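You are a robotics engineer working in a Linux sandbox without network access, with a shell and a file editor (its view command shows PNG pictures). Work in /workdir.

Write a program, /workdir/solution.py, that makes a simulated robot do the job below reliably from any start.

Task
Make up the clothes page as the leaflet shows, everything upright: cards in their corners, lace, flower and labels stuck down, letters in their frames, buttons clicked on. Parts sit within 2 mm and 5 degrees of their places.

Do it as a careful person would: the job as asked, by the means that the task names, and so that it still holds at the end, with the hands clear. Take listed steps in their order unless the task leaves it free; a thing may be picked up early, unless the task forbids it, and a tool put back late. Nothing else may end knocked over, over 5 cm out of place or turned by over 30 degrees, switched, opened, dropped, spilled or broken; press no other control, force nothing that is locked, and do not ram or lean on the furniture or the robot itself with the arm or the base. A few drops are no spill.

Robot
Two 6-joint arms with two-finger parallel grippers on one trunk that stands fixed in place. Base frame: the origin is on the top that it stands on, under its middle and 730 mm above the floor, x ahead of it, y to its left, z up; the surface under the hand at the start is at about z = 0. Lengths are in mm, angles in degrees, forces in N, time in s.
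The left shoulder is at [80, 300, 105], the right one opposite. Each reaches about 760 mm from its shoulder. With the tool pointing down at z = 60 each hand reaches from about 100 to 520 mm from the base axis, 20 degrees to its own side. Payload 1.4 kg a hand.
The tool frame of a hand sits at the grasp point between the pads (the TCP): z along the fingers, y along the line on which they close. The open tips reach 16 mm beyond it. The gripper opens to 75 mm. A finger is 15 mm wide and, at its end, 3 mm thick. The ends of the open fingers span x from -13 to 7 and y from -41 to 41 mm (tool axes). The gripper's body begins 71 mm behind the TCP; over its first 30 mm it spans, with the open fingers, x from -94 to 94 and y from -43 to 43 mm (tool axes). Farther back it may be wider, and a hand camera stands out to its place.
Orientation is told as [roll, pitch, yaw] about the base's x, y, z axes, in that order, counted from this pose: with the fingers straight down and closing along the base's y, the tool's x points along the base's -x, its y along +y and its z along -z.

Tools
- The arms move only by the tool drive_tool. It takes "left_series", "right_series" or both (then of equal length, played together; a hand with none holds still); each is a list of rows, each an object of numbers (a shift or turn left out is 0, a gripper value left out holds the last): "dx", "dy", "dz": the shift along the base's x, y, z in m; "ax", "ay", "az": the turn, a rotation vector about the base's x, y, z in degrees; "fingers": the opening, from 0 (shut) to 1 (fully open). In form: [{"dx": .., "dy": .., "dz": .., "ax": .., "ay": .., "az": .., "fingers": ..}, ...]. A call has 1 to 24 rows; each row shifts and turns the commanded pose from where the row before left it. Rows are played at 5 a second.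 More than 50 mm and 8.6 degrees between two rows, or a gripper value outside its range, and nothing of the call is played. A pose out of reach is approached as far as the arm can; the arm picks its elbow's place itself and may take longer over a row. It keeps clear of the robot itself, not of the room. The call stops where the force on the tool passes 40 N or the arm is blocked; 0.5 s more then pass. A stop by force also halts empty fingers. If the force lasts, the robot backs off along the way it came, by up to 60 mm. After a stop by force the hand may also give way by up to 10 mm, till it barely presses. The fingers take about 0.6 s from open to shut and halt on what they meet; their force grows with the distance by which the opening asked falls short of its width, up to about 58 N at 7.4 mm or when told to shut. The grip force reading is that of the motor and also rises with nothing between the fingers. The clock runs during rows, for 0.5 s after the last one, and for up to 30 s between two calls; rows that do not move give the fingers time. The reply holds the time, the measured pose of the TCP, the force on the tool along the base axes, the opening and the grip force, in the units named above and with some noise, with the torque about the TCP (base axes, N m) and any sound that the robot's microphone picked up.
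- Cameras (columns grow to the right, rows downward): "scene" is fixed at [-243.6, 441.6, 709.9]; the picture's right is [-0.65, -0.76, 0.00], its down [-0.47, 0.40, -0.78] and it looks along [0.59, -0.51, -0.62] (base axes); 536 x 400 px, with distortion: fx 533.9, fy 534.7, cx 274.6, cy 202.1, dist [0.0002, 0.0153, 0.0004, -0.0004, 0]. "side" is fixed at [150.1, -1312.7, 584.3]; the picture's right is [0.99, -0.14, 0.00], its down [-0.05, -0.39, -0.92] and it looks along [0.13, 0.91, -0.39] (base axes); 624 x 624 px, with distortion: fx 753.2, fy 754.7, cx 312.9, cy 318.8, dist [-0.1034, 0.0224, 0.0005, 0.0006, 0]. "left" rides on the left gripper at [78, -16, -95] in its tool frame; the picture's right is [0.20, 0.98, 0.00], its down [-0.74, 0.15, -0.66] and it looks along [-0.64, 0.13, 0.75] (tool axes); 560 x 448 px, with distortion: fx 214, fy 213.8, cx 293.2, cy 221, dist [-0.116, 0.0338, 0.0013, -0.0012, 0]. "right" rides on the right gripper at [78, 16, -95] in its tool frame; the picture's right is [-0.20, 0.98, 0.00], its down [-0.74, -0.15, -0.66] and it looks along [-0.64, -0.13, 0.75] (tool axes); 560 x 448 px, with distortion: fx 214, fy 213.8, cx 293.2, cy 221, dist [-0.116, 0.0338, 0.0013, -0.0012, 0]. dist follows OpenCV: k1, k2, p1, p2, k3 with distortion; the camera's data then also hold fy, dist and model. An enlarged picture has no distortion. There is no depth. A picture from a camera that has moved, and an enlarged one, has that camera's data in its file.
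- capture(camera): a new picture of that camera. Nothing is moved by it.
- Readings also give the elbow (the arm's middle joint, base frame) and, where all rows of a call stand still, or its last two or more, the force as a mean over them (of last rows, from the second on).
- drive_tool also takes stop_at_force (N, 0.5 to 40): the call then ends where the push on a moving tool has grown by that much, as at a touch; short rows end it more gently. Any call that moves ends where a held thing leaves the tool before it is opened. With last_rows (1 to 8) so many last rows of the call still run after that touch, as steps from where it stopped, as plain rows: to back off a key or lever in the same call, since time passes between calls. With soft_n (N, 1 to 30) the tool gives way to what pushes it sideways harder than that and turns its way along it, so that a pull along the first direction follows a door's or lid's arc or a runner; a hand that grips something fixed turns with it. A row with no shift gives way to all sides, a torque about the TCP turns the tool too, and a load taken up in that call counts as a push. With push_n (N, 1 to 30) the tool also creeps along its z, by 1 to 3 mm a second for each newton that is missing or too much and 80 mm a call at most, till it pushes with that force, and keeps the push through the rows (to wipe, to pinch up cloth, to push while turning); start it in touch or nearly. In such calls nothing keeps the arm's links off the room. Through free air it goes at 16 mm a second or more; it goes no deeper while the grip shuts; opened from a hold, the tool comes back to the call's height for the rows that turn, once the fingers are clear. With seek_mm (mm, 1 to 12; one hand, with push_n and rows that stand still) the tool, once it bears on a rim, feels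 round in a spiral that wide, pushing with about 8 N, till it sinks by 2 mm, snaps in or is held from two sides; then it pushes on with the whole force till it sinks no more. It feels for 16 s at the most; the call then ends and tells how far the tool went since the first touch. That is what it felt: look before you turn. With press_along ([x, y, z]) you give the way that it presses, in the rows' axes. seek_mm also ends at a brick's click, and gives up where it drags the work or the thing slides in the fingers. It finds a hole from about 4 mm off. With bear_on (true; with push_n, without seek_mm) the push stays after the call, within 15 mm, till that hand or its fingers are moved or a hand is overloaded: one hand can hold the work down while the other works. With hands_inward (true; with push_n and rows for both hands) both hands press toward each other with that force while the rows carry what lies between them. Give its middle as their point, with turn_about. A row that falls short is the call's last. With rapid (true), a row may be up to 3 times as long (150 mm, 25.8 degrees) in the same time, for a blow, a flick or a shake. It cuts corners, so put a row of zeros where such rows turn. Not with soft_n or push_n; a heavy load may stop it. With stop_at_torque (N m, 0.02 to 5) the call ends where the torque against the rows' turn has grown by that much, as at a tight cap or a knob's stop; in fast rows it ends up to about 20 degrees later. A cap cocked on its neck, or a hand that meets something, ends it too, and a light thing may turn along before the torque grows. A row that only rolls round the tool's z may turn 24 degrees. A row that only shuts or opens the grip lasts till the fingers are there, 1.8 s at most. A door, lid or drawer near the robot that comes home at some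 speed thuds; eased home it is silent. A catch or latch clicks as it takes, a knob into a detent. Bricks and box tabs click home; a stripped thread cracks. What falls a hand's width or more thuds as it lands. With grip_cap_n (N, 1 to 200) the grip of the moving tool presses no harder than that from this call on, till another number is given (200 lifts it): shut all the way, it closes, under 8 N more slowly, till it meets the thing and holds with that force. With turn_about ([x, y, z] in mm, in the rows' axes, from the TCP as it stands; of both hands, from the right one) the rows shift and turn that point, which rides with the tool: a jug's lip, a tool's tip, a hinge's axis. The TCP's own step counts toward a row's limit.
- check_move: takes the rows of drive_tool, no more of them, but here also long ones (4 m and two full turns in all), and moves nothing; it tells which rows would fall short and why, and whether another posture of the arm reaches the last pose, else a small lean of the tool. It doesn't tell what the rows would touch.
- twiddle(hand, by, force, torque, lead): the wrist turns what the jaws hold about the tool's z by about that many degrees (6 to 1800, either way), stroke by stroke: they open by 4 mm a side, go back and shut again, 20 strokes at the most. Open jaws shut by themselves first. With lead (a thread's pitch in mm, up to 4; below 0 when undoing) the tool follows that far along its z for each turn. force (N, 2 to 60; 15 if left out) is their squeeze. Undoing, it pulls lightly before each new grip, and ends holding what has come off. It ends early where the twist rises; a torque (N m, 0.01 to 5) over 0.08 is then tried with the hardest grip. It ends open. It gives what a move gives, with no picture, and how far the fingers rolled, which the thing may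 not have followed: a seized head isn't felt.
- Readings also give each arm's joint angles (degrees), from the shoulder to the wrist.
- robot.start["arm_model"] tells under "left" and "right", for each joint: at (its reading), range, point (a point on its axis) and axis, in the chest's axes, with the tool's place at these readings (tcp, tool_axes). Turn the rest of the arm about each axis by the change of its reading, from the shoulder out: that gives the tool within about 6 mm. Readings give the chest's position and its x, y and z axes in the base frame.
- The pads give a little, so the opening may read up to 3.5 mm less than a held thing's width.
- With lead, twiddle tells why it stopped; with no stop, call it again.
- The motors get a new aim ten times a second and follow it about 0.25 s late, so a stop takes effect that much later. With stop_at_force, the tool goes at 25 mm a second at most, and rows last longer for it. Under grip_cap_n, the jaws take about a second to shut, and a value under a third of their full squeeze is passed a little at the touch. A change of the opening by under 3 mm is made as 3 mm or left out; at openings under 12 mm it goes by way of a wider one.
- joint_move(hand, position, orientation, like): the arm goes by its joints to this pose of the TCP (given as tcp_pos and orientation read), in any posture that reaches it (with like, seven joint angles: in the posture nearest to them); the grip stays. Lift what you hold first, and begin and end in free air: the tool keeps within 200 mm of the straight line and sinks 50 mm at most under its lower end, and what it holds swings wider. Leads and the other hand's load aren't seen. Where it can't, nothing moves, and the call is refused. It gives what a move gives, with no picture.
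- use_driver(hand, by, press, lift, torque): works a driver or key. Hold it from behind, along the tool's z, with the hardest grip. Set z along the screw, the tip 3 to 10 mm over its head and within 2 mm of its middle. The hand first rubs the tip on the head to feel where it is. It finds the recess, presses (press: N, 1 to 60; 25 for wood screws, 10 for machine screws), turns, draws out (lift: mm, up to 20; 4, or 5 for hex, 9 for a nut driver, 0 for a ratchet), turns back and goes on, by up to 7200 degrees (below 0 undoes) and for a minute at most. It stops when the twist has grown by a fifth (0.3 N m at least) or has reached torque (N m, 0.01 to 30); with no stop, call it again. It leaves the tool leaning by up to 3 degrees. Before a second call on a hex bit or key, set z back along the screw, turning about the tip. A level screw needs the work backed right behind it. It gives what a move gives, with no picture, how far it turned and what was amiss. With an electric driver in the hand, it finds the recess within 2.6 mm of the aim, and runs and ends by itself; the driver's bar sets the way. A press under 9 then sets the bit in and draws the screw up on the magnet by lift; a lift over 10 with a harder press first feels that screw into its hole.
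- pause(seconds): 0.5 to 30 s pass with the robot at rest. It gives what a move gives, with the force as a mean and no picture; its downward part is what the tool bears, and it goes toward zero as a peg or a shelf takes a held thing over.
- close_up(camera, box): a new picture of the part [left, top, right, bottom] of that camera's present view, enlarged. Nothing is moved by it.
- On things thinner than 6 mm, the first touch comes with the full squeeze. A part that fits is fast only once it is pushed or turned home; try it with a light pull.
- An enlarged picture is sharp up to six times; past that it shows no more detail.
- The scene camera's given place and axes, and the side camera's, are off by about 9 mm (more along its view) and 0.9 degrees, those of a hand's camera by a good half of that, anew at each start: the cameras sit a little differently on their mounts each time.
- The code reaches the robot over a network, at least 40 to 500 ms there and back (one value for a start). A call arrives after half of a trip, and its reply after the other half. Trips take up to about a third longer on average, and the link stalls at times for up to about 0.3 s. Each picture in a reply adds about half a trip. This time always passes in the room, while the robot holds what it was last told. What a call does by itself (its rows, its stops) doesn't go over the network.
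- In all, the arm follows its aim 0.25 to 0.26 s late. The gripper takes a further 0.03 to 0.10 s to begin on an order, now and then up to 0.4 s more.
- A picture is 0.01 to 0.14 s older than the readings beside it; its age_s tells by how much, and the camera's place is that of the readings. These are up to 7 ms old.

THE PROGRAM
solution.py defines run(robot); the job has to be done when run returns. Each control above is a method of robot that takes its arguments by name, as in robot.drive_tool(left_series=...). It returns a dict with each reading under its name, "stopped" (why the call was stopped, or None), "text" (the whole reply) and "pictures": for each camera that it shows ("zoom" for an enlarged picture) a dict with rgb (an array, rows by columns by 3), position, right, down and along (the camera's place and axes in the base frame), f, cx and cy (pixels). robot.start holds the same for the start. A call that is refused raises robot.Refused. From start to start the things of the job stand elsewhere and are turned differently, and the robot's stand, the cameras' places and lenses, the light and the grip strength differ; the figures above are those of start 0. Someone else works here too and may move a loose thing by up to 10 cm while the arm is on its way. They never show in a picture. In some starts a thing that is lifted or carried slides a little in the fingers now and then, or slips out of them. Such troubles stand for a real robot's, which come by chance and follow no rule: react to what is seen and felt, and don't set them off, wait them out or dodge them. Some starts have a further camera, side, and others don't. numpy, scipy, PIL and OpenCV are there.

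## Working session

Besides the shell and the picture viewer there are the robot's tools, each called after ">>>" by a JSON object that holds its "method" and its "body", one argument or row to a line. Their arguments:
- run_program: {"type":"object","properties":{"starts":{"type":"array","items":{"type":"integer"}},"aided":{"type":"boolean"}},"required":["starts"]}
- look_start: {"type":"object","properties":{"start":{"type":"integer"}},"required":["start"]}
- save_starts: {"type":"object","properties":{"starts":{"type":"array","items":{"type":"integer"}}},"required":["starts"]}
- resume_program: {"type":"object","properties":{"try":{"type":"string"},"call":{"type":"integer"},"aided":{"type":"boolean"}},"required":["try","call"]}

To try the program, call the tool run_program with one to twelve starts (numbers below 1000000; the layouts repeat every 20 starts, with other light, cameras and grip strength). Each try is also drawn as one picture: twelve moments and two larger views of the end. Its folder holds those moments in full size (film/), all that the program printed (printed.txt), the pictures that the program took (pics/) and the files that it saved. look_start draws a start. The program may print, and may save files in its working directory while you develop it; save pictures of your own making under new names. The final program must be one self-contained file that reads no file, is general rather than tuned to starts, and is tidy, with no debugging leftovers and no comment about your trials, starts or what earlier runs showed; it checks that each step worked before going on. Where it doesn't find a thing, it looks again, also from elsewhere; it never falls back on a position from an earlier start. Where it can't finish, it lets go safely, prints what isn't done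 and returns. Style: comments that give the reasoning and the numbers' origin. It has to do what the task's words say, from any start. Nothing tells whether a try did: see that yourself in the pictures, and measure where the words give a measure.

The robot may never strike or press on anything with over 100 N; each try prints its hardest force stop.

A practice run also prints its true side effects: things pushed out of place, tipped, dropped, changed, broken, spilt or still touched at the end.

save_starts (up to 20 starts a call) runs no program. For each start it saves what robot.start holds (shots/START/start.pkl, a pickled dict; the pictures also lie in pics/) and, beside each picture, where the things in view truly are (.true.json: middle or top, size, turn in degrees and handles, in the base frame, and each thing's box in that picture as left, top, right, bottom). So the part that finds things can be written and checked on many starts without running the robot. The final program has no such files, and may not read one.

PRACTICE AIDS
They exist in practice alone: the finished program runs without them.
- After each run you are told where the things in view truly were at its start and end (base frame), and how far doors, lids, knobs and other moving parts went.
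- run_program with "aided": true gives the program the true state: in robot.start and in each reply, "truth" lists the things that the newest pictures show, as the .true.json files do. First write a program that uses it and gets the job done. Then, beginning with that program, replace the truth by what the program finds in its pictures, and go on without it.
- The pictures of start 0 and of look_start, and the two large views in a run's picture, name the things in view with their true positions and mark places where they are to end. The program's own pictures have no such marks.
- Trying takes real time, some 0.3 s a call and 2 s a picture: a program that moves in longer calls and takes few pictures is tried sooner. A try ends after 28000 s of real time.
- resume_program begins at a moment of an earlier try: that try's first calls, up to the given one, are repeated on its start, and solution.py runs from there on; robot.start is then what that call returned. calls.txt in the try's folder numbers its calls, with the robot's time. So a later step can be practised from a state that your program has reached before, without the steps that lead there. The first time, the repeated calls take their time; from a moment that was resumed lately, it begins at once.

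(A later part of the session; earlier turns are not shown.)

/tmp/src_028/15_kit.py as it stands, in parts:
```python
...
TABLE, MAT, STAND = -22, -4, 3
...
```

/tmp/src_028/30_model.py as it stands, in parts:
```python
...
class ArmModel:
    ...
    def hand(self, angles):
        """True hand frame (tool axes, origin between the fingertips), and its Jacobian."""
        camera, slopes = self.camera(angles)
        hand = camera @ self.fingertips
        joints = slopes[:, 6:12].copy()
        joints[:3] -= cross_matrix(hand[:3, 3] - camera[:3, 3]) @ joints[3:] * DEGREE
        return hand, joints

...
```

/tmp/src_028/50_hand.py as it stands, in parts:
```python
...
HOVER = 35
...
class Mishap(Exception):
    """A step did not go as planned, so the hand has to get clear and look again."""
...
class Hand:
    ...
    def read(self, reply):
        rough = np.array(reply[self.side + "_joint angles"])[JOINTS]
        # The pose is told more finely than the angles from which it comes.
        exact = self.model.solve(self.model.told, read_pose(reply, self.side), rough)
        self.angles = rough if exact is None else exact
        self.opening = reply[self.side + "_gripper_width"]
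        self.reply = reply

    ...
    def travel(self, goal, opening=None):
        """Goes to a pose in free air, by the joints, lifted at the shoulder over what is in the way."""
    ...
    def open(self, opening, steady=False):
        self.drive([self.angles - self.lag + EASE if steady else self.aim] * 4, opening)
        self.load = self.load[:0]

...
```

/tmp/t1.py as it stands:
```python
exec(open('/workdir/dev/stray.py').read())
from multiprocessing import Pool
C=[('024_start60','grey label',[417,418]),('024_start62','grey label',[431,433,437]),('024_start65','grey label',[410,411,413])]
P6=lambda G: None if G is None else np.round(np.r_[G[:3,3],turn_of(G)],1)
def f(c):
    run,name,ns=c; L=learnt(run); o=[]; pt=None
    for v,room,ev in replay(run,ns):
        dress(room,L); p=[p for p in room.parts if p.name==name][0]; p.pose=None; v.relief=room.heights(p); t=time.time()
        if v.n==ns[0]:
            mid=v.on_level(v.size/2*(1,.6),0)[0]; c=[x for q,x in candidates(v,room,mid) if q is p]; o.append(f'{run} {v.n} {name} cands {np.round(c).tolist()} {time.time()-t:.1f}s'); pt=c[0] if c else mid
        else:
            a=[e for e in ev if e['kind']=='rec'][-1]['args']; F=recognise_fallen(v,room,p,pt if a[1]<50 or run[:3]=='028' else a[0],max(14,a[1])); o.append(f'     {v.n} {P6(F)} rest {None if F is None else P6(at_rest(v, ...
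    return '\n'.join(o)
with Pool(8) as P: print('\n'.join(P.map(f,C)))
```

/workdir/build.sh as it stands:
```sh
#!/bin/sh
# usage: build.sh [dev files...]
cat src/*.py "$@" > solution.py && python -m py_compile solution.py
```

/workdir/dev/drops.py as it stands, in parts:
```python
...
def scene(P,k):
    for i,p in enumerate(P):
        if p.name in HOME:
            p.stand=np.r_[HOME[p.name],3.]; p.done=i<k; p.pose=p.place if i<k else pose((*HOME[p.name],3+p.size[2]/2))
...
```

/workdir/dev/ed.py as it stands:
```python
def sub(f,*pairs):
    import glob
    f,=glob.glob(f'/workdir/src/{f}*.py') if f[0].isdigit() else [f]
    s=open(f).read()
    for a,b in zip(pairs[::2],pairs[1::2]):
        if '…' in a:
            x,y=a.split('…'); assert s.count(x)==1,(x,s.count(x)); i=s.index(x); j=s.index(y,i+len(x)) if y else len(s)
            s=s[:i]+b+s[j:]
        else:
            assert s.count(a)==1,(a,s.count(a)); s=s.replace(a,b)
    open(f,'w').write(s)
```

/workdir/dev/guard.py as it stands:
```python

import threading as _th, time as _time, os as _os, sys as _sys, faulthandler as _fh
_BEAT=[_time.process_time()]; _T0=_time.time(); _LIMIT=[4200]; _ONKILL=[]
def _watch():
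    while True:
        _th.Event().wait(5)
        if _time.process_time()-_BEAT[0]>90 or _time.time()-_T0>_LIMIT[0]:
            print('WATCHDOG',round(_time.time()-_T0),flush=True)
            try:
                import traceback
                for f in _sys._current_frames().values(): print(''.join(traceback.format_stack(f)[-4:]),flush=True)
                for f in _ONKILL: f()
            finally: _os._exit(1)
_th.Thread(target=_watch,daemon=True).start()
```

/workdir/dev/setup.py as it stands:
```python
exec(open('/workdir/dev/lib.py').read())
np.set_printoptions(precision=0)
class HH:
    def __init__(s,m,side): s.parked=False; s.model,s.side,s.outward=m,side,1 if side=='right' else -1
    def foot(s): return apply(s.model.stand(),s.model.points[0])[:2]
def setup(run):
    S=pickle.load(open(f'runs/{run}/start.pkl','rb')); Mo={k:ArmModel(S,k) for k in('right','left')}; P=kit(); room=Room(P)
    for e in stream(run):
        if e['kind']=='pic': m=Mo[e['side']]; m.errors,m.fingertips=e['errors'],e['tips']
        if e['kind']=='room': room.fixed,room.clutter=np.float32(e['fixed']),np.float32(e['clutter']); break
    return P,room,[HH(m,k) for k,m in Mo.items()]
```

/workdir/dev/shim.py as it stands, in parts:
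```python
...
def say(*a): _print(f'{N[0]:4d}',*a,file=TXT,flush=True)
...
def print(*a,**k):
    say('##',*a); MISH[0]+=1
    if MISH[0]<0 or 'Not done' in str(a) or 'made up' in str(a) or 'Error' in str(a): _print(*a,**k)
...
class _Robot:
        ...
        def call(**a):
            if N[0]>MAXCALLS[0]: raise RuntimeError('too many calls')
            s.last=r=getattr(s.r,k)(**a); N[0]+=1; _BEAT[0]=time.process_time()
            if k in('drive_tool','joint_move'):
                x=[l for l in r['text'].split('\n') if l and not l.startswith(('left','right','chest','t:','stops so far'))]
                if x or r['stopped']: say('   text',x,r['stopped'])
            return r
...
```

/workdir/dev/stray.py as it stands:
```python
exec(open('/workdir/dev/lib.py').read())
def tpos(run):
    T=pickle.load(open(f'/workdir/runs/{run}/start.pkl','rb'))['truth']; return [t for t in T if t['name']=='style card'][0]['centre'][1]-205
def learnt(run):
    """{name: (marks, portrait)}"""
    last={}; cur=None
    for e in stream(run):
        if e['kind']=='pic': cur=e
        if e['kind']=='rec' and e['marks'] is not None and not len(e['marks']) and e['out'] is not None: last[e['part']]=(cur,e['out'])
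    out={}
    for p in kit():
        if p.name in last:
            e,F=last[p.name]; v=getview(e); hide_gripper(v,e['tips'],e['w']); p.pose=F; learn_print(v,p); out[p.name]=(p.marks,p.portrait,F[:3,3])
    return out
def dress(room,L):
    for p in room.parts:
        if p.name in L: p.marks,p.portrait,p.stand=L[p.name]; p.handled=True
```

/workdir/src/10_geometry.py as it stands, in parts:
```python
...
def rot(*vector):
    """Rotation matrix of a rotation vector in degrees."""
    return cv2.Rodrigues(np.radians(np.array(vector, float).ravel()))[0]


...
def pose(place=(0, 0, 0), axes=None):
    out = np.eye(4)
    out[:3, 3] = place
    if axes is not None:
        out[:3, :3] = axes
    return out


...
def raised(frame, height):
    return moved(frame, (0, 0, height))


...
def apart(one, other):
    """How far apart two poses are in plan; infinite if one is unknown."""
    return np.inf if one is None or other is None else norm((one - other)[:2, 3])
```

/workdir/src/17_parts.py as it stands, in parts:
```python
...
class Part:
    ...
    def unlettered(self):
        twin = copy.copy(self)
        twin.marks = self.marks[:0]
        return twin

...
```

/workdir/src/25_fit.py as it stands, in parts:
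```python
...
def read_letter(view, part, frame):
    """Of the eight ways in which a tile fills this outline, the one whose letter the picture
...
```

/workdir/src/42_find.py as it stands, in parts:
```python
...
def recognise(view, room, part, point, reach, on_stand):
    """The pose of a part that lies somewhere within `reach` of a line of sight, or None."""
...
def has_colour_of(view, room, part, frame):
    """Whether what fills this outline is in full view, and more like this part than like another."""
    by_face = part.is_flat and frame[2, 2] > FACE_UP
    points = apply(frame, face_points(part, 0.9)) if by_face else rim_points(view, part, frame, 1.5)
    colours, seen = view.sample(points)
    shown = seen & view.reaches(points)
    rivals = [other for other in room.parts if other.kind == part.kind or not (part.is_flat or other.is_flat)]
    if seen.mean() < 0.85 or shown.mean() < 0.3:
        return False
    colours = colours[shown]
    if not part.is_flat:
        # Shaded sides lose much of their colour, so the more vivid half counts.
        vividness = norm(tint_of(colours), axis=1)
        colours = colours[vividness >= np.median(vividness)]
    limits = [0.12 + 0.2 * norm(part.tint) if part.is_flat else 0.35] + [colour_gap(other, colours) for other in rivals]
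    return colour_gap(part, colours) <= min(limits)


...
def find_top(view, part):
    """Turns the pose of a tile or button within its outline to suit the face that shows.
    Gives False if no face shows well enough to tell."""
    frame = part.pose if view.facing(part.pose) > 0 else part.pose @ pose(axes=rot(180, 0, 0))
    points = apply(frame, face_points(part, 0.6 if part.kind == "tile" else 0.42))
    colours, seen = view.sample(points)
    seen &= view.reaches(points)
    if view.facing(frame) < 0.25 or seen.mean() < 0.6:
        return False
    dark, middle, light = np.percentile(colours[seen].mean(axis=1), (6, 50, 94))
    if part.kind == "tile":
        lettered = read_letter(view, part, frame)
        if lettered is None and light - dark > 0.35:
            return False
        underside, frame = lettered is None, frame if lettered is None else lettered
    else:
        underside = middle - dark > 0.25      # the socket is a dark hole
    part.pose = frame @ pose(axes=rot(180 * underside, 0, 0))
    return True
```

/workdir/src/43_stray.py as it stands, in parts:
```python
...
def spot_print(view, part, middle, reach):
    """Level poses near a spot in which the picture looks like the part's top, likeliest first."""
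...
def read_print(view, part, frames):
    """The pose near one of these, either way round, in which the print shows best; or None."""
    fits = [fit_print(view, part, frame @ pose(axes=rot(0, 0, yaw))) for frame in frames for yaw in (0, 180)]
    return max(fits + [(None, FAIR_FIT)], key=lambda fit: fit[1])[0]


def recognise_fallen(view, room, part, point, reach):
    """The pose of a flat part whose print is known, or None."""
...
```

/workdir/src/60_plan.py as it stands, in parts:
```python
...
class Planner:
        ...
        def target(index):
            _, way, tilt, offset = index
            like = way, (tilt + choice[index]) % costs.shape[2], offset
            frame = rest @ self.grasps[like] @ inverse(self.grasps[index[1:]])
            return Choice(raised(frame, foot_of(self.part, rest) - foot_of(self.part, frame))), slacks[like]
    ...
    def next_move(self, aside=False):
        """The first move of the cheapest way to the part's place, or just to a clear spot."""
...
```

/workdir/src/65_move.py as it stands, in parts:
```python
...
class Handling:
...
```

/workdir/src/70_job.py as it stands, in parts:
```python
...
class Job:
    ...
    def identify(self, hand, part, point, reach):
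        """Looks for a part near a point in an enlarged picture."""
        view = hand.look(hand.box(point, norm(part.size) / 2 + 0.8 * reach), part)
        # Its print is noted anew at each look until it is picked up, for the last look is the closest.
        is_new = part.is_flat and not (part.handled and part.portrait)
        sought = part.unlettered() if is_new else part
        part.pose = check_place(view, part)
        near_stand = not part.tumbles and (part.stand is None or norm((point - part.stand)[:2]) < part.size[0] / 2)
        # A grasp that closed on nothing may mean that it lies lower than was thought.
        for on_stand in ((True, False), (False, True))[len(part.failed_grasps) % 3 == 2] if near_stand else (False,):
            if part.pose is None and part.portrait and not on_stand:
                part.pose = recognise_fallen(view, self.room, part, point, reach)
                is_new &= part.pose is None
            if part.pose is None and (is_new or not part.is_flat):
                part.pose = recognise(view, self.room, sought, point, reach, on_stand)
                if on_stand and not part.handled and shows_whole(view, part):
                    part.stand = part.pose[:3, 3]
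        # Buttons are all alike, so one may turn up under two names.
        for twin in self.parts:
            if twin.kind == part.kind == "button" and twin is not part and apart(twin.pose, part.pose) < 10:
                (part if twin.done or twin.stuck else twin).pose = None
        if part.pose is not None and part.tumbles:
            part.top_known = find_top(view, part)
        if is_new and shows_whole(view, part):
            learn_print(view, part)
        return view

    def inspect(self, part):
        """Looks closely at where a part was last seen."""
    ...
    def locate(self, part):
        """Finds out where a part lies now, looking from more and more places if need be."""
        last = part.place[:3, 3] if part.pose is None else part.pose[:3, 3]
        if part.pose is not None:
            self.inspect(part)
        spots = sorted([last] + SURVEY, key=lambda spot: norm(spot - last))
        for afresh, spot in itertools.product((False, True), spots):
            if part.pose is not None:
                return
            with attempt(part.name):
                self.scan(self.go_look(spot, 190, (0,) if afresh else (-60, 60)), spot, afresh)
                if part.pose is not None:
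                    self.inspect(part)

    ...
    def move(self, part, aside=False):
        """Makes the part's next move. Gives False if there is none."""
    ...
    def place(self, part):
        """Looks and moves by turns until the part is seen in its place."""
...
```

```bash
cd /workdir && python - <<'E'
exec(open('/workdir/dev/ed.py').read())
sub('42','''    if seen.mean() < 0.85 or shown''','''    if part.is_flat and part.handled:
        # On its side the grey label looks as dark as the black one, but that is known to lie elsewhere.
        rivals = [other for other in rivals if apart(other.pose, frame) < 10]
    if seen.mean() < 0.85 or shown''')
E
timeout 500 python /tmp/t1.py; cat > /tmp/t3.py <<'E'
__name__='x'
exec(open('/workdir/dev/drops.py').read())
rng=np.random.default_rng(1)
P,room,hands=setup('023_start53')
for k in (6,8):
  for roll in (90,-90,180,0):
    for t in range(3):
        scene(P,k); p=P[k]; xy=(rng.uniform(135,300),rng.choice([-25,25])); p.pose=pose((*xy,MAT+(6.5 if roll%180 else 3)),rot(0,0,rng.normal(0,20)+180*(roll==0))@rot(roll,0,0)); o=[]; t0=time.time()
        for i in range(5):
            m=Planner(room,hands,p).next_move()
            if m is None: o.append('none'); break
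            tl=lambda F:int(round(np.degrees(np.arcsin(-(F@m.grasp)[2,0]))))
            o.append(f'{m.hand.side[0]} w{m.width:.0f} {tl(m.source)}>{tl(m.target)} n{np.degrees(np.arccos(m.target[2,2])):.0f}')
            if m.final: break
            R=m.target[:3,:3]; a=np.degrees(np.arctan2(R[2,1],R[2,2])); r=0 if abs(a)<65 else 180 if abs(a)>115 else 90*np.sign(a)
            p.pose=pose((*m.target[:2,3],MAT+(6.5 if r%180 else 3)),rot(0,0,np.degrees(np.arctan2(R[1,0],R[0,0])))@rot(r,0,0))
        print(k,roll,np.round(xy),' | '.join(o),f'{time.time()-t0:.0f}s')
E
timeout 550 python /tmp/t3.py
```

```text
024_start60 417 grey label cands [[122.0, -27.0, 6.0]] 2.1s
     418 [122.5 -27.6   8.5  -5.4   0.   -1.7] rest [122.4 -27.6   8.5  -5.5   0.1  -1.7] 0.8s
024_start62 431 grey label cands [[195.0, -16.0, 0.0]] 2.3s
     433 [ 200.4  -17.6    8.2   -5.   118.  -109. ] rest [ 198.4  -15.4   -2.5   -2.5   68.5 -139. ] 1.1s
     437 None rest None 0.6s
024_start65 410 grey label cands [[204.0, -16.0, 0.0]] 2.1s
     411 [204.7 -16.3   2.   90.5   5.6   6.5] rest [203.8 -15.3  -2.7  49.8   3.1   7.8] 0.9s
     413 [ 206.5  -17.9    9.3    5.2  123.2 -114.6] rest [ 204.3  -15.4   -2.4    3.5   71.1 -148.7] 0.8s
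6 90 [219.  25.] r w40 40>-35 n15 | r w13 0>0 n0 2s
6 90 [292.  25.] r w40 40>-35 n15 | r w13 0>0 n0 2s
6 90 [205. -25.] r w40 40>-35 n15 | r w13 0>0 n0 2s
6 -90 [226.  25.] r w40 0>0 n90 | r w40 35>-40 n15 | r w40 0>0 n0 3s
6 -90 [259.  25.] r w40 0>0 n90 | r w40 35>-40 n15 | r w40 0>0 n0 4s
6 -90 [265.  25.] r w40 0>0 n90 | r w40 35>-40 n15 | r w40 0>0 n0 4s
6 180 [210.  25.] r w40 35>-40 n105 | r w40 -20>40 n30 | r w13 0>0 n0 4s
6 180 [169. -25.] r w40 40>-40 n100 | r w40 -20>40 n30 | r w13 0>0 n0 4s
6 180 [259. -25.] r w40 35>-40 n105 | r w40 -20>40 n30 | r w13 0>0 n0 4s
6 0 [297. -25.] r w13 0>0 n0 | r w40 0>0 n0 2s
6 0 [255. -25.] r w13 0>0 n0 0s
6 0 [162.  25.] r w13 0>0 n0 0s
8 90 [154. -25.] r w40 40>-30 n20 | r w40 0>0 n0 2s
8 90 [236.  25.] r w40 40>-30 n20 | r w40 0>0 n0 2s
8 90 [142.  25.] r w40 35>-30 n25 | r w40 0>0 n0 2s
8 -90 [145.  25.] r w40 0>0 n90 | r w40 35>-40 n15 | r w40 0>0 n0 4s
8 -90 [276. -25.] r w40 0>0 n90 | r w40 35>-40 n15 | r w40 0>0 n0 4s
8 -90 [274.  25.] r w40 0>0 n90 | r w40 35>-40 n15 | r w40 0>0 n0 4s
8 180 [219.  25.] r w40 40>-35 n105 | r w40 35>-30 n25 | r w40 0>0 n0 4s
8 180 [270.  25.] r w40 40>-35 n105 | r w40 35>-30 n25 | r w40 0>0 n0 4s
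8 180 [265.  25.] r w40 40>-35 n105 | r w40 35>-30 n25 | r w40 0>0 n0 4s
8 0 [167. -25.] r w40 5>5 n0 | r w40 0>0 n0 2s
8 0 [276.  25.] r w40 0>0 n0 | r w40 0>0 n0 2s
8 0 [213.  25.] r w40 0>0 n0 | r w40 0>0 n0 2s
```

```bash
cd /workdir && python - <<'E'
exec(open('/workdir/dev/ed.py').read())
sub('43','''def recognise_fallen(…''','''def find_fallen(view, room, part, point, reach):
    """Sets the pose of a flat part whose print is known; to None if it doesn't show."""
    part.pose, part.top_known = read_print(view, part, spot_print(view, part, point, reach + 10)[:2]), True
    if part.pose is None and part.kind == "label" and part.handled:
        # A label is narrow enough to roll onto its side or its back.
        part.pose = recognise(view, room, part.unlettered(), point, reach, False)
        part.top_known = part.pose is None or find_top(view, part)
''')
sub('70','part.pose = recognise_fallen(view','find_fallen(view',
'''        if part.pose is not None:
            self.inspect(part)
        spots =''','''        if part.pose is not None:
            self.inspect(part)
        if part.pose is not None and not part.top_known:
            self.inspect(part)      # now from the side on which a face shows
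        spots =''')
sub('42','of a tile or button within','of a tile, label or button within','0.6 if part.kind == "tile" else 0.42','0.42 if part.kind == "button" else 0.6',
'''    if part.kind == "tile":
        lettered = read_letter(view, part, frame)
''','''    if part.kind != "button":
        lettered = read_print(view, part, [frame]) if part.is_flat else read_letter(view, part, frame)
''')
E
cat > dev/exp29.py <<'E'

# dev: drop flat parts in mid-travel, on purpose, to exercise the recovery
import os
_S=int(os.path.basename(os.getcwd()).split('start')[1]); _R=np.random.default_rng(_S); _D=collections.Counter(); _put=Handling.put
def put(s):
    p,h=s.part,s.hand
    if _D[p.name]>=1 or _R.random()>.85: _D[p.name]=9; return _put(s)
    _D[p.name]+=1; call=h.call; w=min(75,h.opening+10)/75
    def c(control,**a):
        rows=a[h.side+'_series']; rows[int(_R.uniform(.15,.8)*(len(rows)-2))]['fingers']=w; del h.call
        return call(control,**a)
    h.call=c; h.travel(raised(s.move.target@s.move.grasp,HOVER)); h.open(0); say('## DROP',p.name)
    raise Mishap('dropped')
Handling.put=put
def make_up(s):
    for p in s.parts[:9]:
        if not p.done and (p.base is None or p.base.done): s.place(p)
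    Job.make_up=lambda s:None
Job.make_up=make_up; MAXCALLS[0]=1000
E
./build.sh dev/guard.py dev/shim.py dev/exp29.py
```

```text
(no output)
```

>>> {"method": "run_program", "body": {
  "starts": [100,101,102,103,104,105,106,107],
  "aided": true
}}

```text
start 100: the program ran to its end; ended at 1299 s after 689 calls; force stops 0; side effects: none; picture: runs/029_start100/film.png
truly, at the start (base frame, mm): outfit card middle [453.0, 135.0, 28.0], turned -90.0 degrees; floral card middle [353.0, 260.0, 28.0], turned -90.0 degrees; style card middle [353.0, 135.0, 28.0], turned -90.0 degrees; brands card middle [453.0, 260.0, 28.0], turned -90.0 degrees; lace trim middle [258.0, 240.0, 27.0], turned -90.0 degrees; peach flower middle [258.0, 125.0, 33.0], turned -90.0 degrees; clothing label middle [338.0, -330.0, 28.0], turned -90.0 degrees; clothing label middle [338.0, -415.0, 28.0], turned -90.0 degrees; clothing label middle [338.0, -245.0, 28.0], turned -90.0 degrees; letter tile middle [461.0, -291.0, 24.0], turned 74.0 degrees; letter tile middle [425.0, -382.0, 24.0], turned -59.0 degrees; letter tile middle [327.0, -458.0, 24.0], turned 11.0 degrees; letter tile middle [490.0, -32.0, 24.0], turned -87.0 degrees; letter tile middle [482.0, -505.0, 6.0], turned -175.0 degrees; letter tile middle [466.0, -212.0, 24.0], turned -100.0 degrees; letter tile middle [557.0, -300.0, 9.0], turned 71.0 degrees
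truly, at the end (base frame, mm): outfit card middle [363.0, -13.0, 25.0], turned -90.0 degrees; floral card middle [363.0, -100.0, 25.0], turned -90.0 degrees; style card middle [284.0, -13.0, 25.0], turned -90.0 degrees; brands card middle [283.0, -100.0, 25.0], turned -90.0 degrees; lace trim middle [363.0, -99.0, 29.0], turned -90.0 degrees; peach flower middle [362.0, -82.0, 39.0], turned -91.0 degrees; clothing label middle [299.0, -91.0, 30.0], turned -91.0 degrees; clothing label middle [283.0, -92.0, 30.0], turned -90.0 degrees; clothing label middle [266.0, -91.0, 30.0], turned -90.0 degrees; letter tile middle [461.0, -291.0, 24.0], turned 74.0 degrees; letter tile middle [425.0, -382.0, 24.0], turned -59.0 degrees; letter tile middle [327.0, -458.0, 24.0], turned 11.0 degrees; letter tile middle [490.0, -32.0, 24.0], turned -87.0 degrees; letter tile middle [482.0, -505.0, 6.0], turned -175.0 degrees; letter tile middle [466.0, -212.0, 24.0], turned -100.0 degrees; letter tile middle [557.0, -300.0, 9.0], turned 71.0 degrees
Not done: letter C, letter L, letter O, letter T, letter H, letter E, letter S, button 1, button 2, button 3, button 4
calls 689 cpu 113 wall 1062 MB 332

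start 101: the program ran to its end; ended at 1350 s after 710 calls; force stops 0; side effects: none; picture: runs/029_start101/film.png
truly, at the start (base frame, mm): outfit card middle [453.0, 135.0, 28.0], turned -90.0 degrees; floral card middle [353.0, 260.0, 28.0], turned -90.0 degrees; style card middle [353.0, 135.0, 28.0], turned -90.0 degrees; brands card middle [453.0, 260.0, 28.0], turned -90.0 degrees; lace trim middle [258.0, 240.0, 27.0], turned -90.0 degrees; peach flower middle [258.0, 125.0, 33.0], turned -90.0 degrees; clothing label middle [338.0, -330.0, 28.0], turned -90.0 degrees; clothing label middle [338.0, -415.0, 28.0], turned -90.0 degrees; clothing label middle [338.0, -245.0, 28.0], turned -90.0 degrees; letter tile middle [388.0, -490.0, 6.0], turned -57.0 degrees; letter tile middle [509.0, -431.0, 24.0], turned 76.0 degrees; letter tile middle [480.0, -368.0, 24.0], turned 6.0 degrees; letter tile middle [379.0, -200.0, 24.0], turned -77.0 degrees; letter tile middle [429.0, -423.0, 24.0], turned 19.0 degrees; letter tile middle [484.0, -258.0, 24.0], turned 179.0 degrees; letter tile middle [466.0, -331.0, 24.0], turned 87.0 degrees
truly, at the end (base frame, mm): outfit card middle [363.0, -12.0, 25.0], turned -90.0 degrees; floral card middle [363.0, -99.0, 25.0], turned -90.0 degrees; style card middle [351.0, 116.0, 28.0], turned -90.0 degrees; brands card middle [283.0, -99.0, 25.0], turned -90.0 degrees; lace trim middle [363.0, -98.0, 29.0], turned -90.0 degrees; peach flower middle [350.0, -21.0, 35.0], turned -90.0 degrees; clothing label middle [299.0, -92.0, 30.0], turned -90.0 degrees; clothing label middle [282.0, -91.0, 30.0], turned -91.0 degrees; clothing label middle [266.0, -91.0, 30.0], turned -89.0 degrees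; letter tile middle [388.0, -490.0, 6.0], turned -57.0 degrees; letter tile middle [509.0, -431.0, 24.0], turned 76.0 degrees; letter tile middle [480.0, -368.0, 24.0], turned 6.0 degrees; letter tile middle [444.0, -204.0, 24.0], turned -72.0 degrees; letter tile middle [429.0, -423.0, 24.0], turned 19.0 degrees; letter tile middle [484.0, -258.0, 24.0], turned 179.0 degrees; letter tile middle [466.0, -331.0, 24.0], turned 87.0 degrees
Not done: style card, flower, letter C, letter L, letter O, letter T, letter H, letter E, letter S, button 1, button 2, button 3, button 4
calls 710 cpu 114 wall 1030 MB 408

start 102: the program ran to its end; ended at 1518 s after 654 calls; force stops 0; side effects: none; picture: runs/029_start102/film.png
truly, at the start (base frame, mm): outfit card middle [453.0, 185.0, 28.0], turned -90.0 degrees; floral card middle [353.0, 310.0, 28.0], turned -90.0 degrees; style card middle [353.0, 185.0, 28.0], turned -90.0 degrees; brands card middle [453.0, 310.0, 28.0], turned -90.0 degrees; lace trim middle [258.0, 290.0, 27.0], turned -90.0 degrees; peach flower middle [258.0, 175.0, 33.0], turned -90.0 degrees; clothing label middle [338.0, -280.0, 28.0], turned -90.0 degrees; clothing label middle [338.0, -365.0, 28.0], turned -90.0 degrees; clothing label middle [338.0, -195.0, 28.0], turned -90.0 degrees; letter tile middle [525.0, -270.0, 9.0], turned -121.0 degrees; letter tile middle [297.0, -425.0, 9.0], turned -102.0 degrees; letter tile middle [480.0, -359.0, 24.0], turned -42.0 degrees; letter tile middle [377.0, -199.0, 24.0], turned -113.0 degrees; letter tile middle [499.0, -398.0, 24.0], turned 13.0 degrees; letter tile middle [494.0, -148.0, 24.0], turned -104.0 degrees; letter tile middle [460.0, -268.0, 24.0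], turned 86.0 degrees
truly, at the end (base frame, mm): outfit card middle [363.0, 37.0, 25.0], turned -90.0 degrees; floral card middle [363.0, -49.0, 25.0], turned -90.0 degrees; style card middle [283.0, 36.0, 25.0], turned -90.0 degrees; brands card middle [284.0, -50.0, 25.0], turned -90.0 degrees; lace trim middle [363.0, -50.0, 29.0], turned -90.0 degrees; peach flower middle [275.0, 165.0, 29.0], turned -99.0 degrees; clothing label middle [300.0, -42.0, 30.0], turned -90.0 degrees; clothing label middle [284.0, -41.0, 30.0], turned -90.0 degrees; clothing label middle [267.0, -41.0, 30.0], turned -90.0 degrees; letter tile middle [525.0, -270.0, 9.0], turned -121.0 degrees; letter tile middle [297.0, -425.0, 9.0], turned -102.0 degrees; letter tile middle [480.0, -359.0, 24.0], turned -42.0 degrees; letter tile middle [377.0, -199.0, 24.0], turned -113.0 degrees; letter tile middle [499.0, -398.0, 24.0], turned 13.0 degrees; letter tile middle [494.0, -148.0, 24.0], turned -104.0 degrees; letter tile middle [460.0, -268.0, 24.0], turned 86.0 degrees
Not done: flower, letter C, letter L, letter O, letter T, letter H, letter E, letter S, button 1, button 2, button 3, button 4
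calls 654 cpu 92 wall 1144 MB 308

start 103: the program ran to its end; ended at 952 s after 506 calls; force stops 0; side effects: none; picture: runs/029_start103/film.png
truly, at the start (base frame, mm): outfit card middle [453.0, 235.0, 28.0], turned -90.0 degrees; floral card middle [353.0, 360.0, 28.0], turned -90.0 degrees; style card middle [353.0, 235.0, 28.0], turned -90.0 degrees; brands card middle [453.0, 360.0, 28.0], turned -90.0 degrees; lace trim middle [258.0, 340.0, 27.0], turned -90.0 degrees; peach flower middle [258.0, 225.0, 33.0], turned -90.0 degrees; clothing label middle [338.0, -230.0, 28.0], turned -90.0 degrees; clothing label middle [338.0, -315.0, 28.0], turned -90.0 degrees; clothing label middle [338.0, -145.0, 28.0], turned -90.0 degrees; letter tile middle [522.0, -332.0, 9.0], turned -88.0 degrees; letter tile middle [506.0, -261.0, 24.0], turned 63.0 degrees; letter tile middle [328.0, -374.0, 9.0], turned -5.0 degrees; letter tile middle [392.0, -108.0, 24.0], turned -145.0 degrees; letter tile middle [396.0, -225.0, 24.0], turned -41.0 degrees; letter tile middle [465.0, -37.0, 24.0], turned 92.0 degrees; letter tile middle [436.0, -357.0, 24.0], turned 106.0 degrees
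truly, at the end (base frame, mm): outfit card middle [363.0, 88.0, 25.0], turned -90.0 degrees; floral card middle [363.0, 1.0, 25.0], turned -90.0 degrees; style card middle [284.0, 88.0, 25.0], turned -90.0 degrees; brands card middle [451.0, 275.0, 26.0], turned -90.0 degrees; lace trim middle [363.0, 10.0, 29.0], turned -90.0 degrees; peach flower middle [363.0, 18.0, 39.0], turned -90.0 degrees; clothing label middle [338.0, -230.0, 28.0], turned -90.0 degrees; clothing label middle [338.0, -315.0, 28.0], turned -90.0 degrees; clothing label middle [338.0, -145.0, 28.0], turned -90.0 degrees; letter tile middle [522.0, -332.0, 9.0], turned -88.0 degrees; letter tile middle [506.0, -261.0, 24.0], turned 63.0 degrees; letter tile middle [328.0, -374.0, 9.0], turned -5.0 degrees; letter tile middle [392.0, -108.0, 24.0], turned -145.0 degrees; letter tile middle [396.0, -225.0, 24.0], turned -41.0 degrees; letter tile middle [465.0, -37.0, 24.0], turned 92.0 degrees; letter tile middle [436.0, -357.0, 24.0], turned 106.0 degrees
Not done: brands card, grey label, red label, black label, letter C, letter L, letter O, letter T, letter H, letter E, letter S, button 1, button 2, button 3, button 4
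calls 506 cpu 61 wall 766 MB 328

start 104: the program ran to its end; ended at 1236 s after 566 calls; force stops 0; side effects: none; picture: runs/029_start104/film.png
truly, at the start (base frame, mm): outfit card middle [453.0, 135.0, 28.0], turned -90.0 degrees; floral card middle [353.0, 260.0, 28.0], turned -90.0 degrees; style card middle [353.0, 135.0, 28.0], turned -90.0 degrees; brands card middle [453.0, 260.0, 28.0], turned -90.0 degrees; lace trim middle [258.0, 240.0, 27.0], turned -90.0 degrees; peach flower middle [258.0, 125.0, 33.0], turned -90.0 degrees; clothing label middle [338.0, -330.0, 28.0], turned -90.0 degrees; clothing label middle [338.0, -415.0, 28.0], turned -90.0 degrees; clothing label middle [338.0, -245.0, 28.0], turned -90.0 degrees; letter tile middle [390.0, -440.0, 24.0], turned -88.0 degrees; letter tile middle [493.0, -295.0, 24.0], turned 120.0 degrees; letter tile middle [468.0, -446.0, 24.0], turned 12.0 degrees; letter tile middle [496.0, 25.0, 24.0], turned 121.0 degrees; letter tile middle [442.0, -412.0, 24.0], turned 74.0 degrees; letter tile middle [478.0, -191.0, 24.0], turned -75.0 degrees; letter tile middle [524.0, -368.0, 6.0], turned -90.0 degrees
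truly, at the end (base frame, mm): outfit card middle [363.0, -13.0, 25.0], turned -90.0 degrees; floral card middle [364.0, -99.0, 25.0], turned -90.0 degrees; style card middle [283.0, -12.0, 25.0], turned -90.0 degrees; brands card middle [442.0, 151.0, 28.0], turned -90.0 degrees; lace trim middle [363.0, -99.0, 29.0], turned -90.0 degrees; peach flower middle [364.0, -81.0, 39.0], turned -90.0 degrees; clothing label middle [338.0, -330.0, 28.0], turned -90.0 degrees; clothing label middle [338.0, -415.0, 28.0], turned -90.0 degrees; clothing label middle [338.0, -245.0, 28.0], turned -90.0 degrees; letter tile middle [390.0, -440.0, 24.0], turned -88.0 degrees; letter tile middle [493.0, -295.0, 24.0], turned 120.0 degrees; letter tile middle [468.0, -446.0, 24.0], turned 12.0 degrees; letter tile middle [496.0, 25.0, 24.0], turned 121.0 degrees; letter tile middle [442.0, -412.0, 24.0], turned 74.0 degrees; letter tile middle [478.0, -191.0, 24.0], turned -75.0 degrees; letter tile middle [524.0, -368.0, 6.0], turned -90.0 degrees
Not done: brands card, grey label, red label, black label, letter C, letter L, letter O, letter T, letter H, letter E, letter S, button 1, button 2, button 3, button 4
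calls 566 cpu 71 wall 891 MB 318

start 105: the program ran to its end; ended at 1669 s after 716 calls; force stops 0; side effects: none; picture: runs/029_start105/film.png
truly, at the start (base frame, mm): outfit card middle [453.0, 185.0, 28.0], turned -90.0 degrees; floral card middle [353.0, 310.0, 28.0], turned -90.0 degrees; style card middle [353.0, 185.0, 28.0], turned -90.0 degrees; brands card middle [453.0, 310.0, 28.0], turned -90.0 degrees; lace trim middle [258.0, 290.0, 27.0], turned -90.0 degrees; peach flower middle [258.0, 175.0, 33.0], turned -90.0 degrees; clothing label middle [338.0, -280.0, 28.0], turned -90.0 degrees; clothing label middle [338.0, -365.0, 28.0], turned -90.0 degrees; clothing label middle [338.0, -195.0, 28.0], turned -90.0 degrees; letter tile middle [505.0, -250.0, 24.0], turned 127.0 degrees; letter tile middle [488.0, -343.0, 24.0], turned -94.0 degrees; letter tile middle [411.0, -388.0, 24.0], turned 109.0 degrees; letter tile middle [369.0, -198.0, 24.0], turned -146.0 degrees; letter tile middle [437.0, -266.0, 24.0], turned -100.0 degrees; letter tile middle [408.0, -197.0, 24.0], turned -106.0 degrees; letter tile middle [451.0, -403.0, 24.0], turned -150.0 degrees
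truly, at the end (base frame, mm): outfit card middle [364.0, 38.0, 25.0], turned -90.0 degrees; floral card middle [413.0, 191.0, 24.0], turned -90.0 degrees; style card middle [351.0, 187.0, 28.0], turned -90.0 degrees; brands card middle [283.0, -48.0, 25.0], turned -90.0 degrees; lace trim middle [258.0, 290.0, 27.0], turned -90.0 degrees; peach flower middle [258.0, 175.0, 33.0], turned -90.0 degrees; clothing label middle [300.0, -40.0, 30.0], turned -90.0 degrees; clothing label middle [282.0, -234.0, 25.0], turned 17.0 degrees; clothing label middle [336.0, -196.0, 28.0], turned -90.0 degrees; letter tile middle [505.0, -250.0, 24.0], turned 127.0 degrees; letter tile middle [488.0, -343.0, 24.0], turned -94.0 degrees; letter tile middle [397.0, -302.0, 24.0], turned 112.0 degrees; letter tile middle [261.0, -171.0, 24.0], turned -151.0 degrees; letter tile middle [437.0, -266.0, 24.0], turned -100.0 degrees; letter tile middle [408.0, -197.0, 24.0], turned -106.0 degrees; letter tile middle [451.0, -403.0, 24.0], turned -150.0 degrees
Not done: floral card, style card, lace, flower, red label, black label, letter C, letter L, letter O, letter T, letter H, letter E, letter S, button 1, button 2, button 3, button 4
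calls 716 cpu 201 wall 1336 MB 406

start 106: the program ran to its end; ended at 931 s after 529 calls; force stops 0; side effects: none; picture: runs/029_start106/film.png
truly, at the start (base frame, mm): outfit card middle [453.0, 135.0, 28.0], turned -90.0 degrees; floral card middle [353.0, 260.0, 28.0], turned -90.0 degrees; style card middle [353.0, 135.0, 28.0], turned -90.0 degrees; brands card middle [453.0, 260.0, 28.0], turned -90.0 degrees; lace trim middle [258.0, 240.0, 27.0], turned -90.0 degrees; peach flower middle [258.0, 125.0, 33.0], turned -90.0 degrees; clothing label middle [338.0, -330.0, 28.0], turned -90.0 degrees; clothing label middle [338.0, -415.0, 28.0], turned -90.0 degrees; clothing label middle [338.0, -245.0, 28.0], turned -90.0 degrees; letter tile middle [451.0, -526.0, 6.0], turned -159.0 degrees; letter tile middle [429.0, -396.0, 24.0], turned 146.0 degrees; letter tile middle [484.0, -473.0, 10.0], turned 119.0 degrees; letter tile middle [484.0, 48.0, 24.0], turned -136.0 degrees; letter tile middle [478.0, -381.0, 24.0], turned 32.0 degrees; letter tile middle [494.0, -189.0, 24.0], turned 109.0 degrees; letter tile middle [402.0, -350.0, 24.0], turned -18.0 degrees
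truly, at the end (base frame, mm): outfit card middle [363.0, -13.0, 25.0], turned -90.0 degrees; floral card middle [363.0, -99.0, 25.0], turned -90.0 degrees; style card middle [283.0, -13.0, 25.0], turned -90.0 degrees; brands card middle [445.0, 138.0, 28.0], turned -90.0 degrees; lace trim middle [327.0, 165.0, 24.0], turned -89.0 degrees; peach flower middle [258.0, 125.0, 33.0], turned -90.0 degrees; clothing label middle [338.0, -330.0, 28.0], turned -90.0 degrees; clothing label middle [338.0, -415.0, 28.0], turned -90.0 degrees; clothing label middle [338.0, -245.0, 28.0], turned -90.0 degrees; letter tile middle [451.0, -526.0, 6.0], turned -159.0 degrees; letter tile middle [429.0, -396.0, 24.0], turned 146.0 degrees; letter tile middle [484.0, -473.0, 10.0], turned 119.0 degrees; letter tile middle [484.0, 48.0, 24.0], turned -136.0 degrees; letter tile middle [478.0, -381.0, 24.0], turned 32.0 degrees; letter tile middle [494.0, -189.0, 24.0], turned 109.0 degrees; letter tile middle [402.0, -350.0, 24.0], turned -18.0 degrees
Not done: brands card, lace, flower, grey label, red label, black label, letter C, letter L, letter O, letter T, letter H, letter E, letter S, button 1, button 2, button 3, button 4
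calls 529 cpu 116 wall 792 MB 353

start 107: the program ran to its end; ended at 1363 s after 777 calls; force stops 0; side effects: none; picture: runs/029_start107/film.png
truly, at the start (base frame, mm): outfit card middle [453.0, 135.0, 28.0], turned -90.0 degrees; floral card middle [353.0, 260.0, 28.0], turned -90.0 degrees; style card middle [353.0, 135.0, 28.0], turned -90.0 degrees; brands card middle [453.0, 260.0, 28.0], turned -90.0 degrees; lace trim middle [258.0, 240.0, 27.0], turned -90.0 degrees; peach flower middle [258.0, 125.0, 33.0], turned -90.0 degrees; clothing label middle [338.0, -330.0, 28.0], turned -90.0 degrees; clothing label middle [338.0, -415.0, 28.0], turned -90.0 degrees; clothing label middle [338.0, -245.0, 28.0], turned -90.0 degrees; letter tile middle [478.0, -438.0, 24.0], turned 111.0 degrees; letter tile middle [433.0, -477.0, 6.0], turned -65.0 degrees; letter tile middle [472.0, -360.0, 24.0], turned -33.0 degrees; letter tile middle [494.0, -124.0, 24.0], turned 22.0 degrees; letter tile middle [524.0, -394.0, 9.0], turned -47.0 degrees; letter tile middle [463.0, -50.0, 24.0], turned -77.0 degrees; letter tile middle [496.0, -313.0, 24.0], turned 76.0 degrees
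truly, at the end (base frame, mm): outfit card middle [363.0, -13.0, 25.0], turned -90.0 degrees; floral card middle [363.0, -100.0, 25.0], turned -90.0 degrees; style card middle [283.0, -13.0, 25.0], turned -90.0 degrees; brands card middle [282.0, -99.0, 25.0], turned -90.0 degrees; lace trim middle [363.0, -100.0, 29.0], turned -90.0 degrees; peach flower middle [278.0, 83.0, 26.0], turned 128.0 degrees; clothing label middle [299.0, -91.0, 30.0], turned -90.0 degrees; clothing label middle [282.0, -91.0, 30.0], turned -90.0 degrees; clothing label middle [266.0, -91.0, 30.0], turned -90.0 degrees; letter tile middle [478.0, -438.0, 24.0], turned 111.0 degrees; letter tile middle [433.0, -477.0, 6.0], turned -65.0 degrees; letter tile middle [472.0, -360.0, 24.0], turned -33.0 degrees; letter tile middle [494.0, -124.0, 24.0], turned 22.0 degrees; letter tile middle [524.0, -394.0, 9.0], turned -47.0 degrees; letter tile middle [463.0, -50.0, 24.0], turned -77.0 degrees; letter tile middle [496.0, -313.0, 24.0], turned 76.0 degrees
Not done: flower, letter C, letter L, letter O, letter T, letter H, letter E, letter S, button 1, button 2, button 3, button 4
calls 777 cpu 113 wall 1106 MB 364
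```

```bash
cd /workdir; ./sm 029 60 | grep -v "DROP\|dropped\|OVER\|Not done" | cut -c1-90
```

```text
== 029_start100 moves 18
335 brands card: the right arm does not reach
546 red label: it is not where it was seen
== 029_start101 moves 22
281 x8 style card: it is not where it was seen
344 FAILED style card [-128.9 68. 3. -0.1 0.1 0.1]
513 FAILED flower None
539 grey label: it is not where it was seen
== 029_start102 moves 16
425 DRAG ('flower',) right [153.5 249.7 -5.3] [-0.1 0.3 -0.9] [ 43.3 -25. 0. ]
449 FAILED flower [138.3 227.9 -42.6 43.1 15.7 37.9]
== 029_start103 moves 23
267 x8 brands card: it is not where it was seen
323 FAILED brands card [-273.6 168.2 0.7 -1.3 -7.7 -0.2]
361 x2 lace: it is not where it was seen
381 lace: the fingers closed to 10.8 mm on its 20.0 mm
391 x2 lace: it is not where it was seen
== 029_start104 moves 21
267 style card: (right hand): the held thing left the tool
340 brands card: it is not where it was seen
371 brands card: it can't be made out between the fingers
383 brands card: it is not where it was seen
391 brands card: the left arm does not reach
403 x4 brands card: it is not where it was seen
431 FAILED brands card [-250.4 158.9 3. -0.1 -0.1 0.5]
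457 lace: it is not where it was seen
== 029_start105 moves 23
194 DRAG ('floral card',) left [-210.3 74.8 4.7] [ 0. 0. -1.] [-12.5 21.7 0. ]
205 DRAG ('floral card',) left [-210.4 74.8 4.7] [ 0. 0. -1.] [-12.5 21.7 0. ]
216 DRAG ('floral card',) left [-210.6 74.9 4.7] [ 0. 0. -1.] [-12.5 21.7 0. ]
227 DRAG ('floral card',) left [-210.7 75. 4.7] [ 0. 0. -1.] [-12.5 21.7 0. ]
238 DRAG ('floral card',) left [-210.8 75.1 4.7] [ 0. 0. -1.] [-12.5 21.7 0. ]
249 DRAG ('floral card',) left [-210.9 75.2 4.7] [ 0. 0. -1.] [-12.5 21.7 0. ]
260 DRAG ('floral card',) left [-211.1 75.3 4.7] [ 0. 0. -1.] [-12.5 21.7 0. ]
271 DRAG ('floral card',) left [-211.2 75.4 4.7] [ 0. 0. -1.] [-12.5 21.7 0. ]
279 FAILED floral card [-252.3 71.3 -0.3 7.8 -0. 0. ]
303 x6 style card: it is not where it was seen
357 x2 style card: the right arm does not reach
369 FAILED style card [-145.5 71.7 -1.6 -3.5 -14.8 -11.5]
478 grey label: it is not where it was seen
535 DRAG ('red label',) left [-70.7 50.1 9.6] [ 0. 0. -1.] [ 0. 80. 0.]
670 x2 red label: it is not where it was seen
683 FAILED red label [188.7 -1.4 -12.9 -76.4 56.1 -56.8]
702 FAILED black label [167.7 79.9 -15. -1.1 -0.5 179.6]
== 029_start106 moves 11
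132 outfit card: (left hand): the held thing left the tool
330 x3 brands card: it is not where it was seen
469 FAILED brands card None
516 FAILED lace [-270.2 -33.3 -12.3 20.4 -15.8 -1.9]
== 029_start107 moves 22
267 style card: it is not where it was seen
410 lace: the right arm does not reach
471 flower: it is not where it was seen
561 FAILED flower None
604 grey label: it is not where it was seen
712 black label: it is not where it was seen
```

```bash
cd /workdir && F="watch|lower|press|shut|id button|id letter|dropped"; ./lg 029_start101 268 292 "$F" | head -7; ./lg 029_start103 255 278 "$F" | head -7;  ./lg 029_start103 350 430 "dropped|id button" | head -32; ./show 029_start101 275 279 029_start103 262 265 356 359 w=480
```

```text
 271 id style card [-187.6 15.5 5.5] 14 -> None True d0 b0
 272 id style card [-192.9 18.8 0] 14 -> [-186.6 14.6 5.5 0.1 0.3 0.1] True d0 b0
 276 id style card [-186.6 14.6 5.5] 8 -> [-186 14 5.5 -0.1 -0.1 0.1] True d0 b0
 276 MOVE style card left tilt 0 0 idx 1 3 0 0 skew [0 0] slack 6.0 6.0 final
 281 ## style card: it is not where it was seen
 284 id style card [-186 14 5.5] 8 -> [-186 14 5.5 -0.1 0.1 0.1] True d0 b0
 285 MOVE style card right tilt 20 20 idx 0 1 4 0 skew [0 0] slack 6.0 6.0 final
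 259 id brands card [-244.7 113.7 3.6] 14 -> [-244.7 113.9 3.7 0 -8.2 -0.2] True d0 b23
 262 id brands card [-244.7 113.9 3.7] 8 -> [-244.9 114.3 2.8 -0.8 -7.5 0] True d0 b16
 262 MOVE brands card left tilt 8 0 idx 1 3 0 0 skew [0 0] slack 6.0 6.0 final
 267 ## brands card: it is not where it was seen
 270 id brands card [-244.9 114.3 2.8] 8 -> [-244.6 114.2 3.1 -1.3 -7.8 -0.2] True d0 b11
 270 MOVE brands card left tilt 8 0 idx 1 3 0 0 skew [0 0] slack 6.0 6.0 final
 275 ## brands card: it is not where it was seen
 353 id lace [-180.5 30.5 0] 14 -> [-178.2 31.3 4.7 0 10.8 -0.3] True d0 b27
 356 id lace [-178.2 31.3 4.7] 8 -> [-177.9 30.8 4.7 0 10.8 -0.3] True d0 b0
 356 MOVE lace left tilt -1 10 idx 1 3 2 0 skew [0 0] slack 6.0 6.0 final
 361 ## lace: it is not where it was seen
 364 id lace [-177.9 30.8 4.7] 8 -> [-177.7 30.6 4.4 0 10.4 -0.4] True d0 b0
 364 MOVE lace left tilt 0 10 idx 1 3 2 0 skew [0 0] slack 6.0 6.0 final
 369 ## lace: it is not where it was seen
 372 id lace [-177.7 30.6 4.4] 8 -> [-177.9 30.6 4.7 0 10.8 -0.2] True d0 b0
 373 MOVE lace right tilt 36 25 idx 0 1 5 9 skew [0 0] slack 6.0 6.0 final
 379 shut 10.8 0.1
 381 ## lace: the fingers closed to 10.8 mm on its 20.0 mm
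 386 id lace [-172.6 31.3 3.4] 8 -> [-177.8 31.2 4.7 -0.1 10.8 1.7] True d0 b0
 386 MOVE lace left tilt -6 5 idx 1 3 1 0 skew [0 0] slack 6.0 6.0 final
 391 ## lace: it is not where it was seen
 394 id lace [-177.8 31.2 4.7] 8 -> [-177.5 31 4.4 -0.1 10.4 1.6] True d0 b0
 394 MOVE lace left tilt -5 5 idx 1 3 1 0 skew [0 0] slack 6.0 6.0 final
 399 ## lace: it is not where it was seen
 402 id lace [-177.5 31 4.4] 8 -> [-177.7 31.1 4.7 -0.2 10.8 1.7] True d0 b0
 403 MOVE lace right tilt 36 25 idx 0 1 5 15 skew [0 0] slack 6.0 6.0 final
 410 shut 19.2 13.3
 411 track lace [-0.8 -0.1 0 0 0.1 -0.7] 0.73 d0 b0
 414 track lace [-0.2 0 0.1 0 0.4 0] 0.70 d142 b0
 414 watch [-2.3 -4.2 30.5 -1.2 -0.1 -0.6] dots 142
 416 track lace [-0.1 0.1 0.2 0 0.4 -0.1] 0.73 d74 b0
 416 track lace [-0.5 0.1 0.2 0 0.9 -0.1] 0.73 d74 b0
 416 watch [0 -0.7 12.7 0.3 0 0.1] dots 74
 418 track lace [-0.1 0.1 0.2 0 0.3 -0.1] 0.69 d71 b0
 418 track lace [-0.4 0.1 0.1 0 0.7 -0.1] 0.71 d71 b0
 418 watch [-0.9 1.3 9.2 0.7 0.7 0.1] dots 71
 419 lower 7.2 F [-0.22, -0.2, 0.04] at [34.2 26.1 11.9]
 420 track lace [-0.1 0 0.1 0 0.4 -0.1] 0.72 d70 b0
 420 watch [-0.1 0.4 3 0 0.2 0.1] dots 70
```

View /workdir/v/a.png

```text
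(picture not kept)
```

```bash
cd /workdir && F="watch|lower|press|shut|id button|id letter|dropped|track"; ./lg 029_start105 180 203 "$F" | head -7; ./lg 029_start105 520 545 "$F" | head -8;  ./lg 029_start105 655 702 "$F" | head -22; ./lg 029_start106 345 375 "$F" | head -6;  ./lg 029_start106 500 516 "$F" | head -6
```

```text
 181 id floral card [-69.1 62.7 6.9] 14 -> None True d18 b0
 187 id floral card [-9.9 72.8 5.5] 14 -> None True d14 b0
 191 id floral card [-209.8 74.9 2.3] 14 -> [-210 75.4 1.5 7 0.3 0.4] True d0 b0
 194 id floral card [-210 75.4 1.5] 8 -> [-209.9 75 2.2 7.8 -0.1 0.2] True d0 b29
 194 ## DRAG ('floral card',) left [-210.3 74.8 4.7] [0 0 -1] [-12.5 21.7 0]
 526 ## DROP red label
 531 id black label [175.1 1 6] 14 -> [176.3 2.4 6 0 -0.1 -0.2] True d0 b0
 532 id red label [22.9 -54.9 15] 8 -> None True d11 b0
 534 id red label [-56.7 29.5 -0.6] 14 -> [-70.5 47.7 7.5 -13.2 -60.8 -144.6] True d14 b0
 535 ## DRAG ('red label',) left [-70.7 50.1 9.6] [0 0 -1] [0 80 0]
 665 id red label [214.9 -56.7 4.5] 8 -> [217.2 -52.7 -0.8 99.4 -69.7 -47.4] True d0 b0
 665 MOVE red label right tilt 0 25 idx 0 2 23 0 skew [0 0] slack 6.0 6.0 [204.3 -56.6 2.5]
 670 ## red label: it is not where it was seen
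 673 id red label [217.2 -52.7 -0.8] 8 -> [209.8 -55.6 0.5 89.1 94.8 71.5] True d0 b0
 673 MOVE red label right tilt -1 25 idx 0 2 23 9 skew [0 0] slack 3.5 6.0 [204.3 -56.5 2.5]
 679 ## red label: it is not where it was seen
 683 id red label [209.8 -55.6 0.5] 8 -> [209.7 -55.4 -4.9 -76.4 56.1 -56.8] True d0 b0
 683 FAILED red label [188.7 -1.4 -12.9 -76.4 56.1 -56.8] t 1583.3
 686 id black label [176.5 -8.1 6] 8 -> [175.1 0.6 6 0 0 0] True d0 b0
 686 MOVE black label right tilt 0 0 idx 0 0 0 0 skew [0 0] slack 6.0 6.0 final
 695 ## DROP black label
 700 id black label [19.1 -72.3 15] 8 -> None True d12 b0
 702 id black label [175.5 -1.6 6] 14 -> [188.7 8.9 -7 -1.1 -0.5 179.6] True d0 b0
 702 FAILED black label [167.7 79.9 -15 -1.1 -0.5 179.6] t 1620.5
 346 ## brands card: it is not where it was seen
 349 id brands card [-208.6 108.2 5] 8 -> None True d0 b21
 351 id brands card [-207.8 107.8 5.5] 14 -> None True d0 b24
 352 id brands card [-209.6 109.7 0] 14 -> None True d0 b23
 353 id brands card [-208.6 108.2 5] 50 -> None True d0 b60
 356 id brands card [-211.1 109.7 0] 14 -> [-208.4 108.2 3.9 -0.8 0.7 0.3] True d0 b25
 500 id brands card [11.8 202 40.4] 14 -> None True d28 b0
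 503 id brands card [-208 107.6 5.5] 14 -> [-208.1 107.8 5.5 0 0 0.1] True d0 b0
 512 id lace [-266.1 -11.8 2.8] 14 -> [-262.9 -18.4 9 18.9 -3.5 -0.8] True d0 b61
 516 id lace [-262.9 -18.4 6] 8 -> [-241.2 -7.3 -5.3 20.4 -15.8 -1.9] True d0 b18
 516 FAILED lace [-270.2 -33.3 -12.3 20.4 -15.8 -1.9] t 899.8
```

```bash
cd /workdir && ./show 029_start105 194 534 665 683 702 029_start106 349 512 516 w=380 c=4
```

```text
(no output)
```

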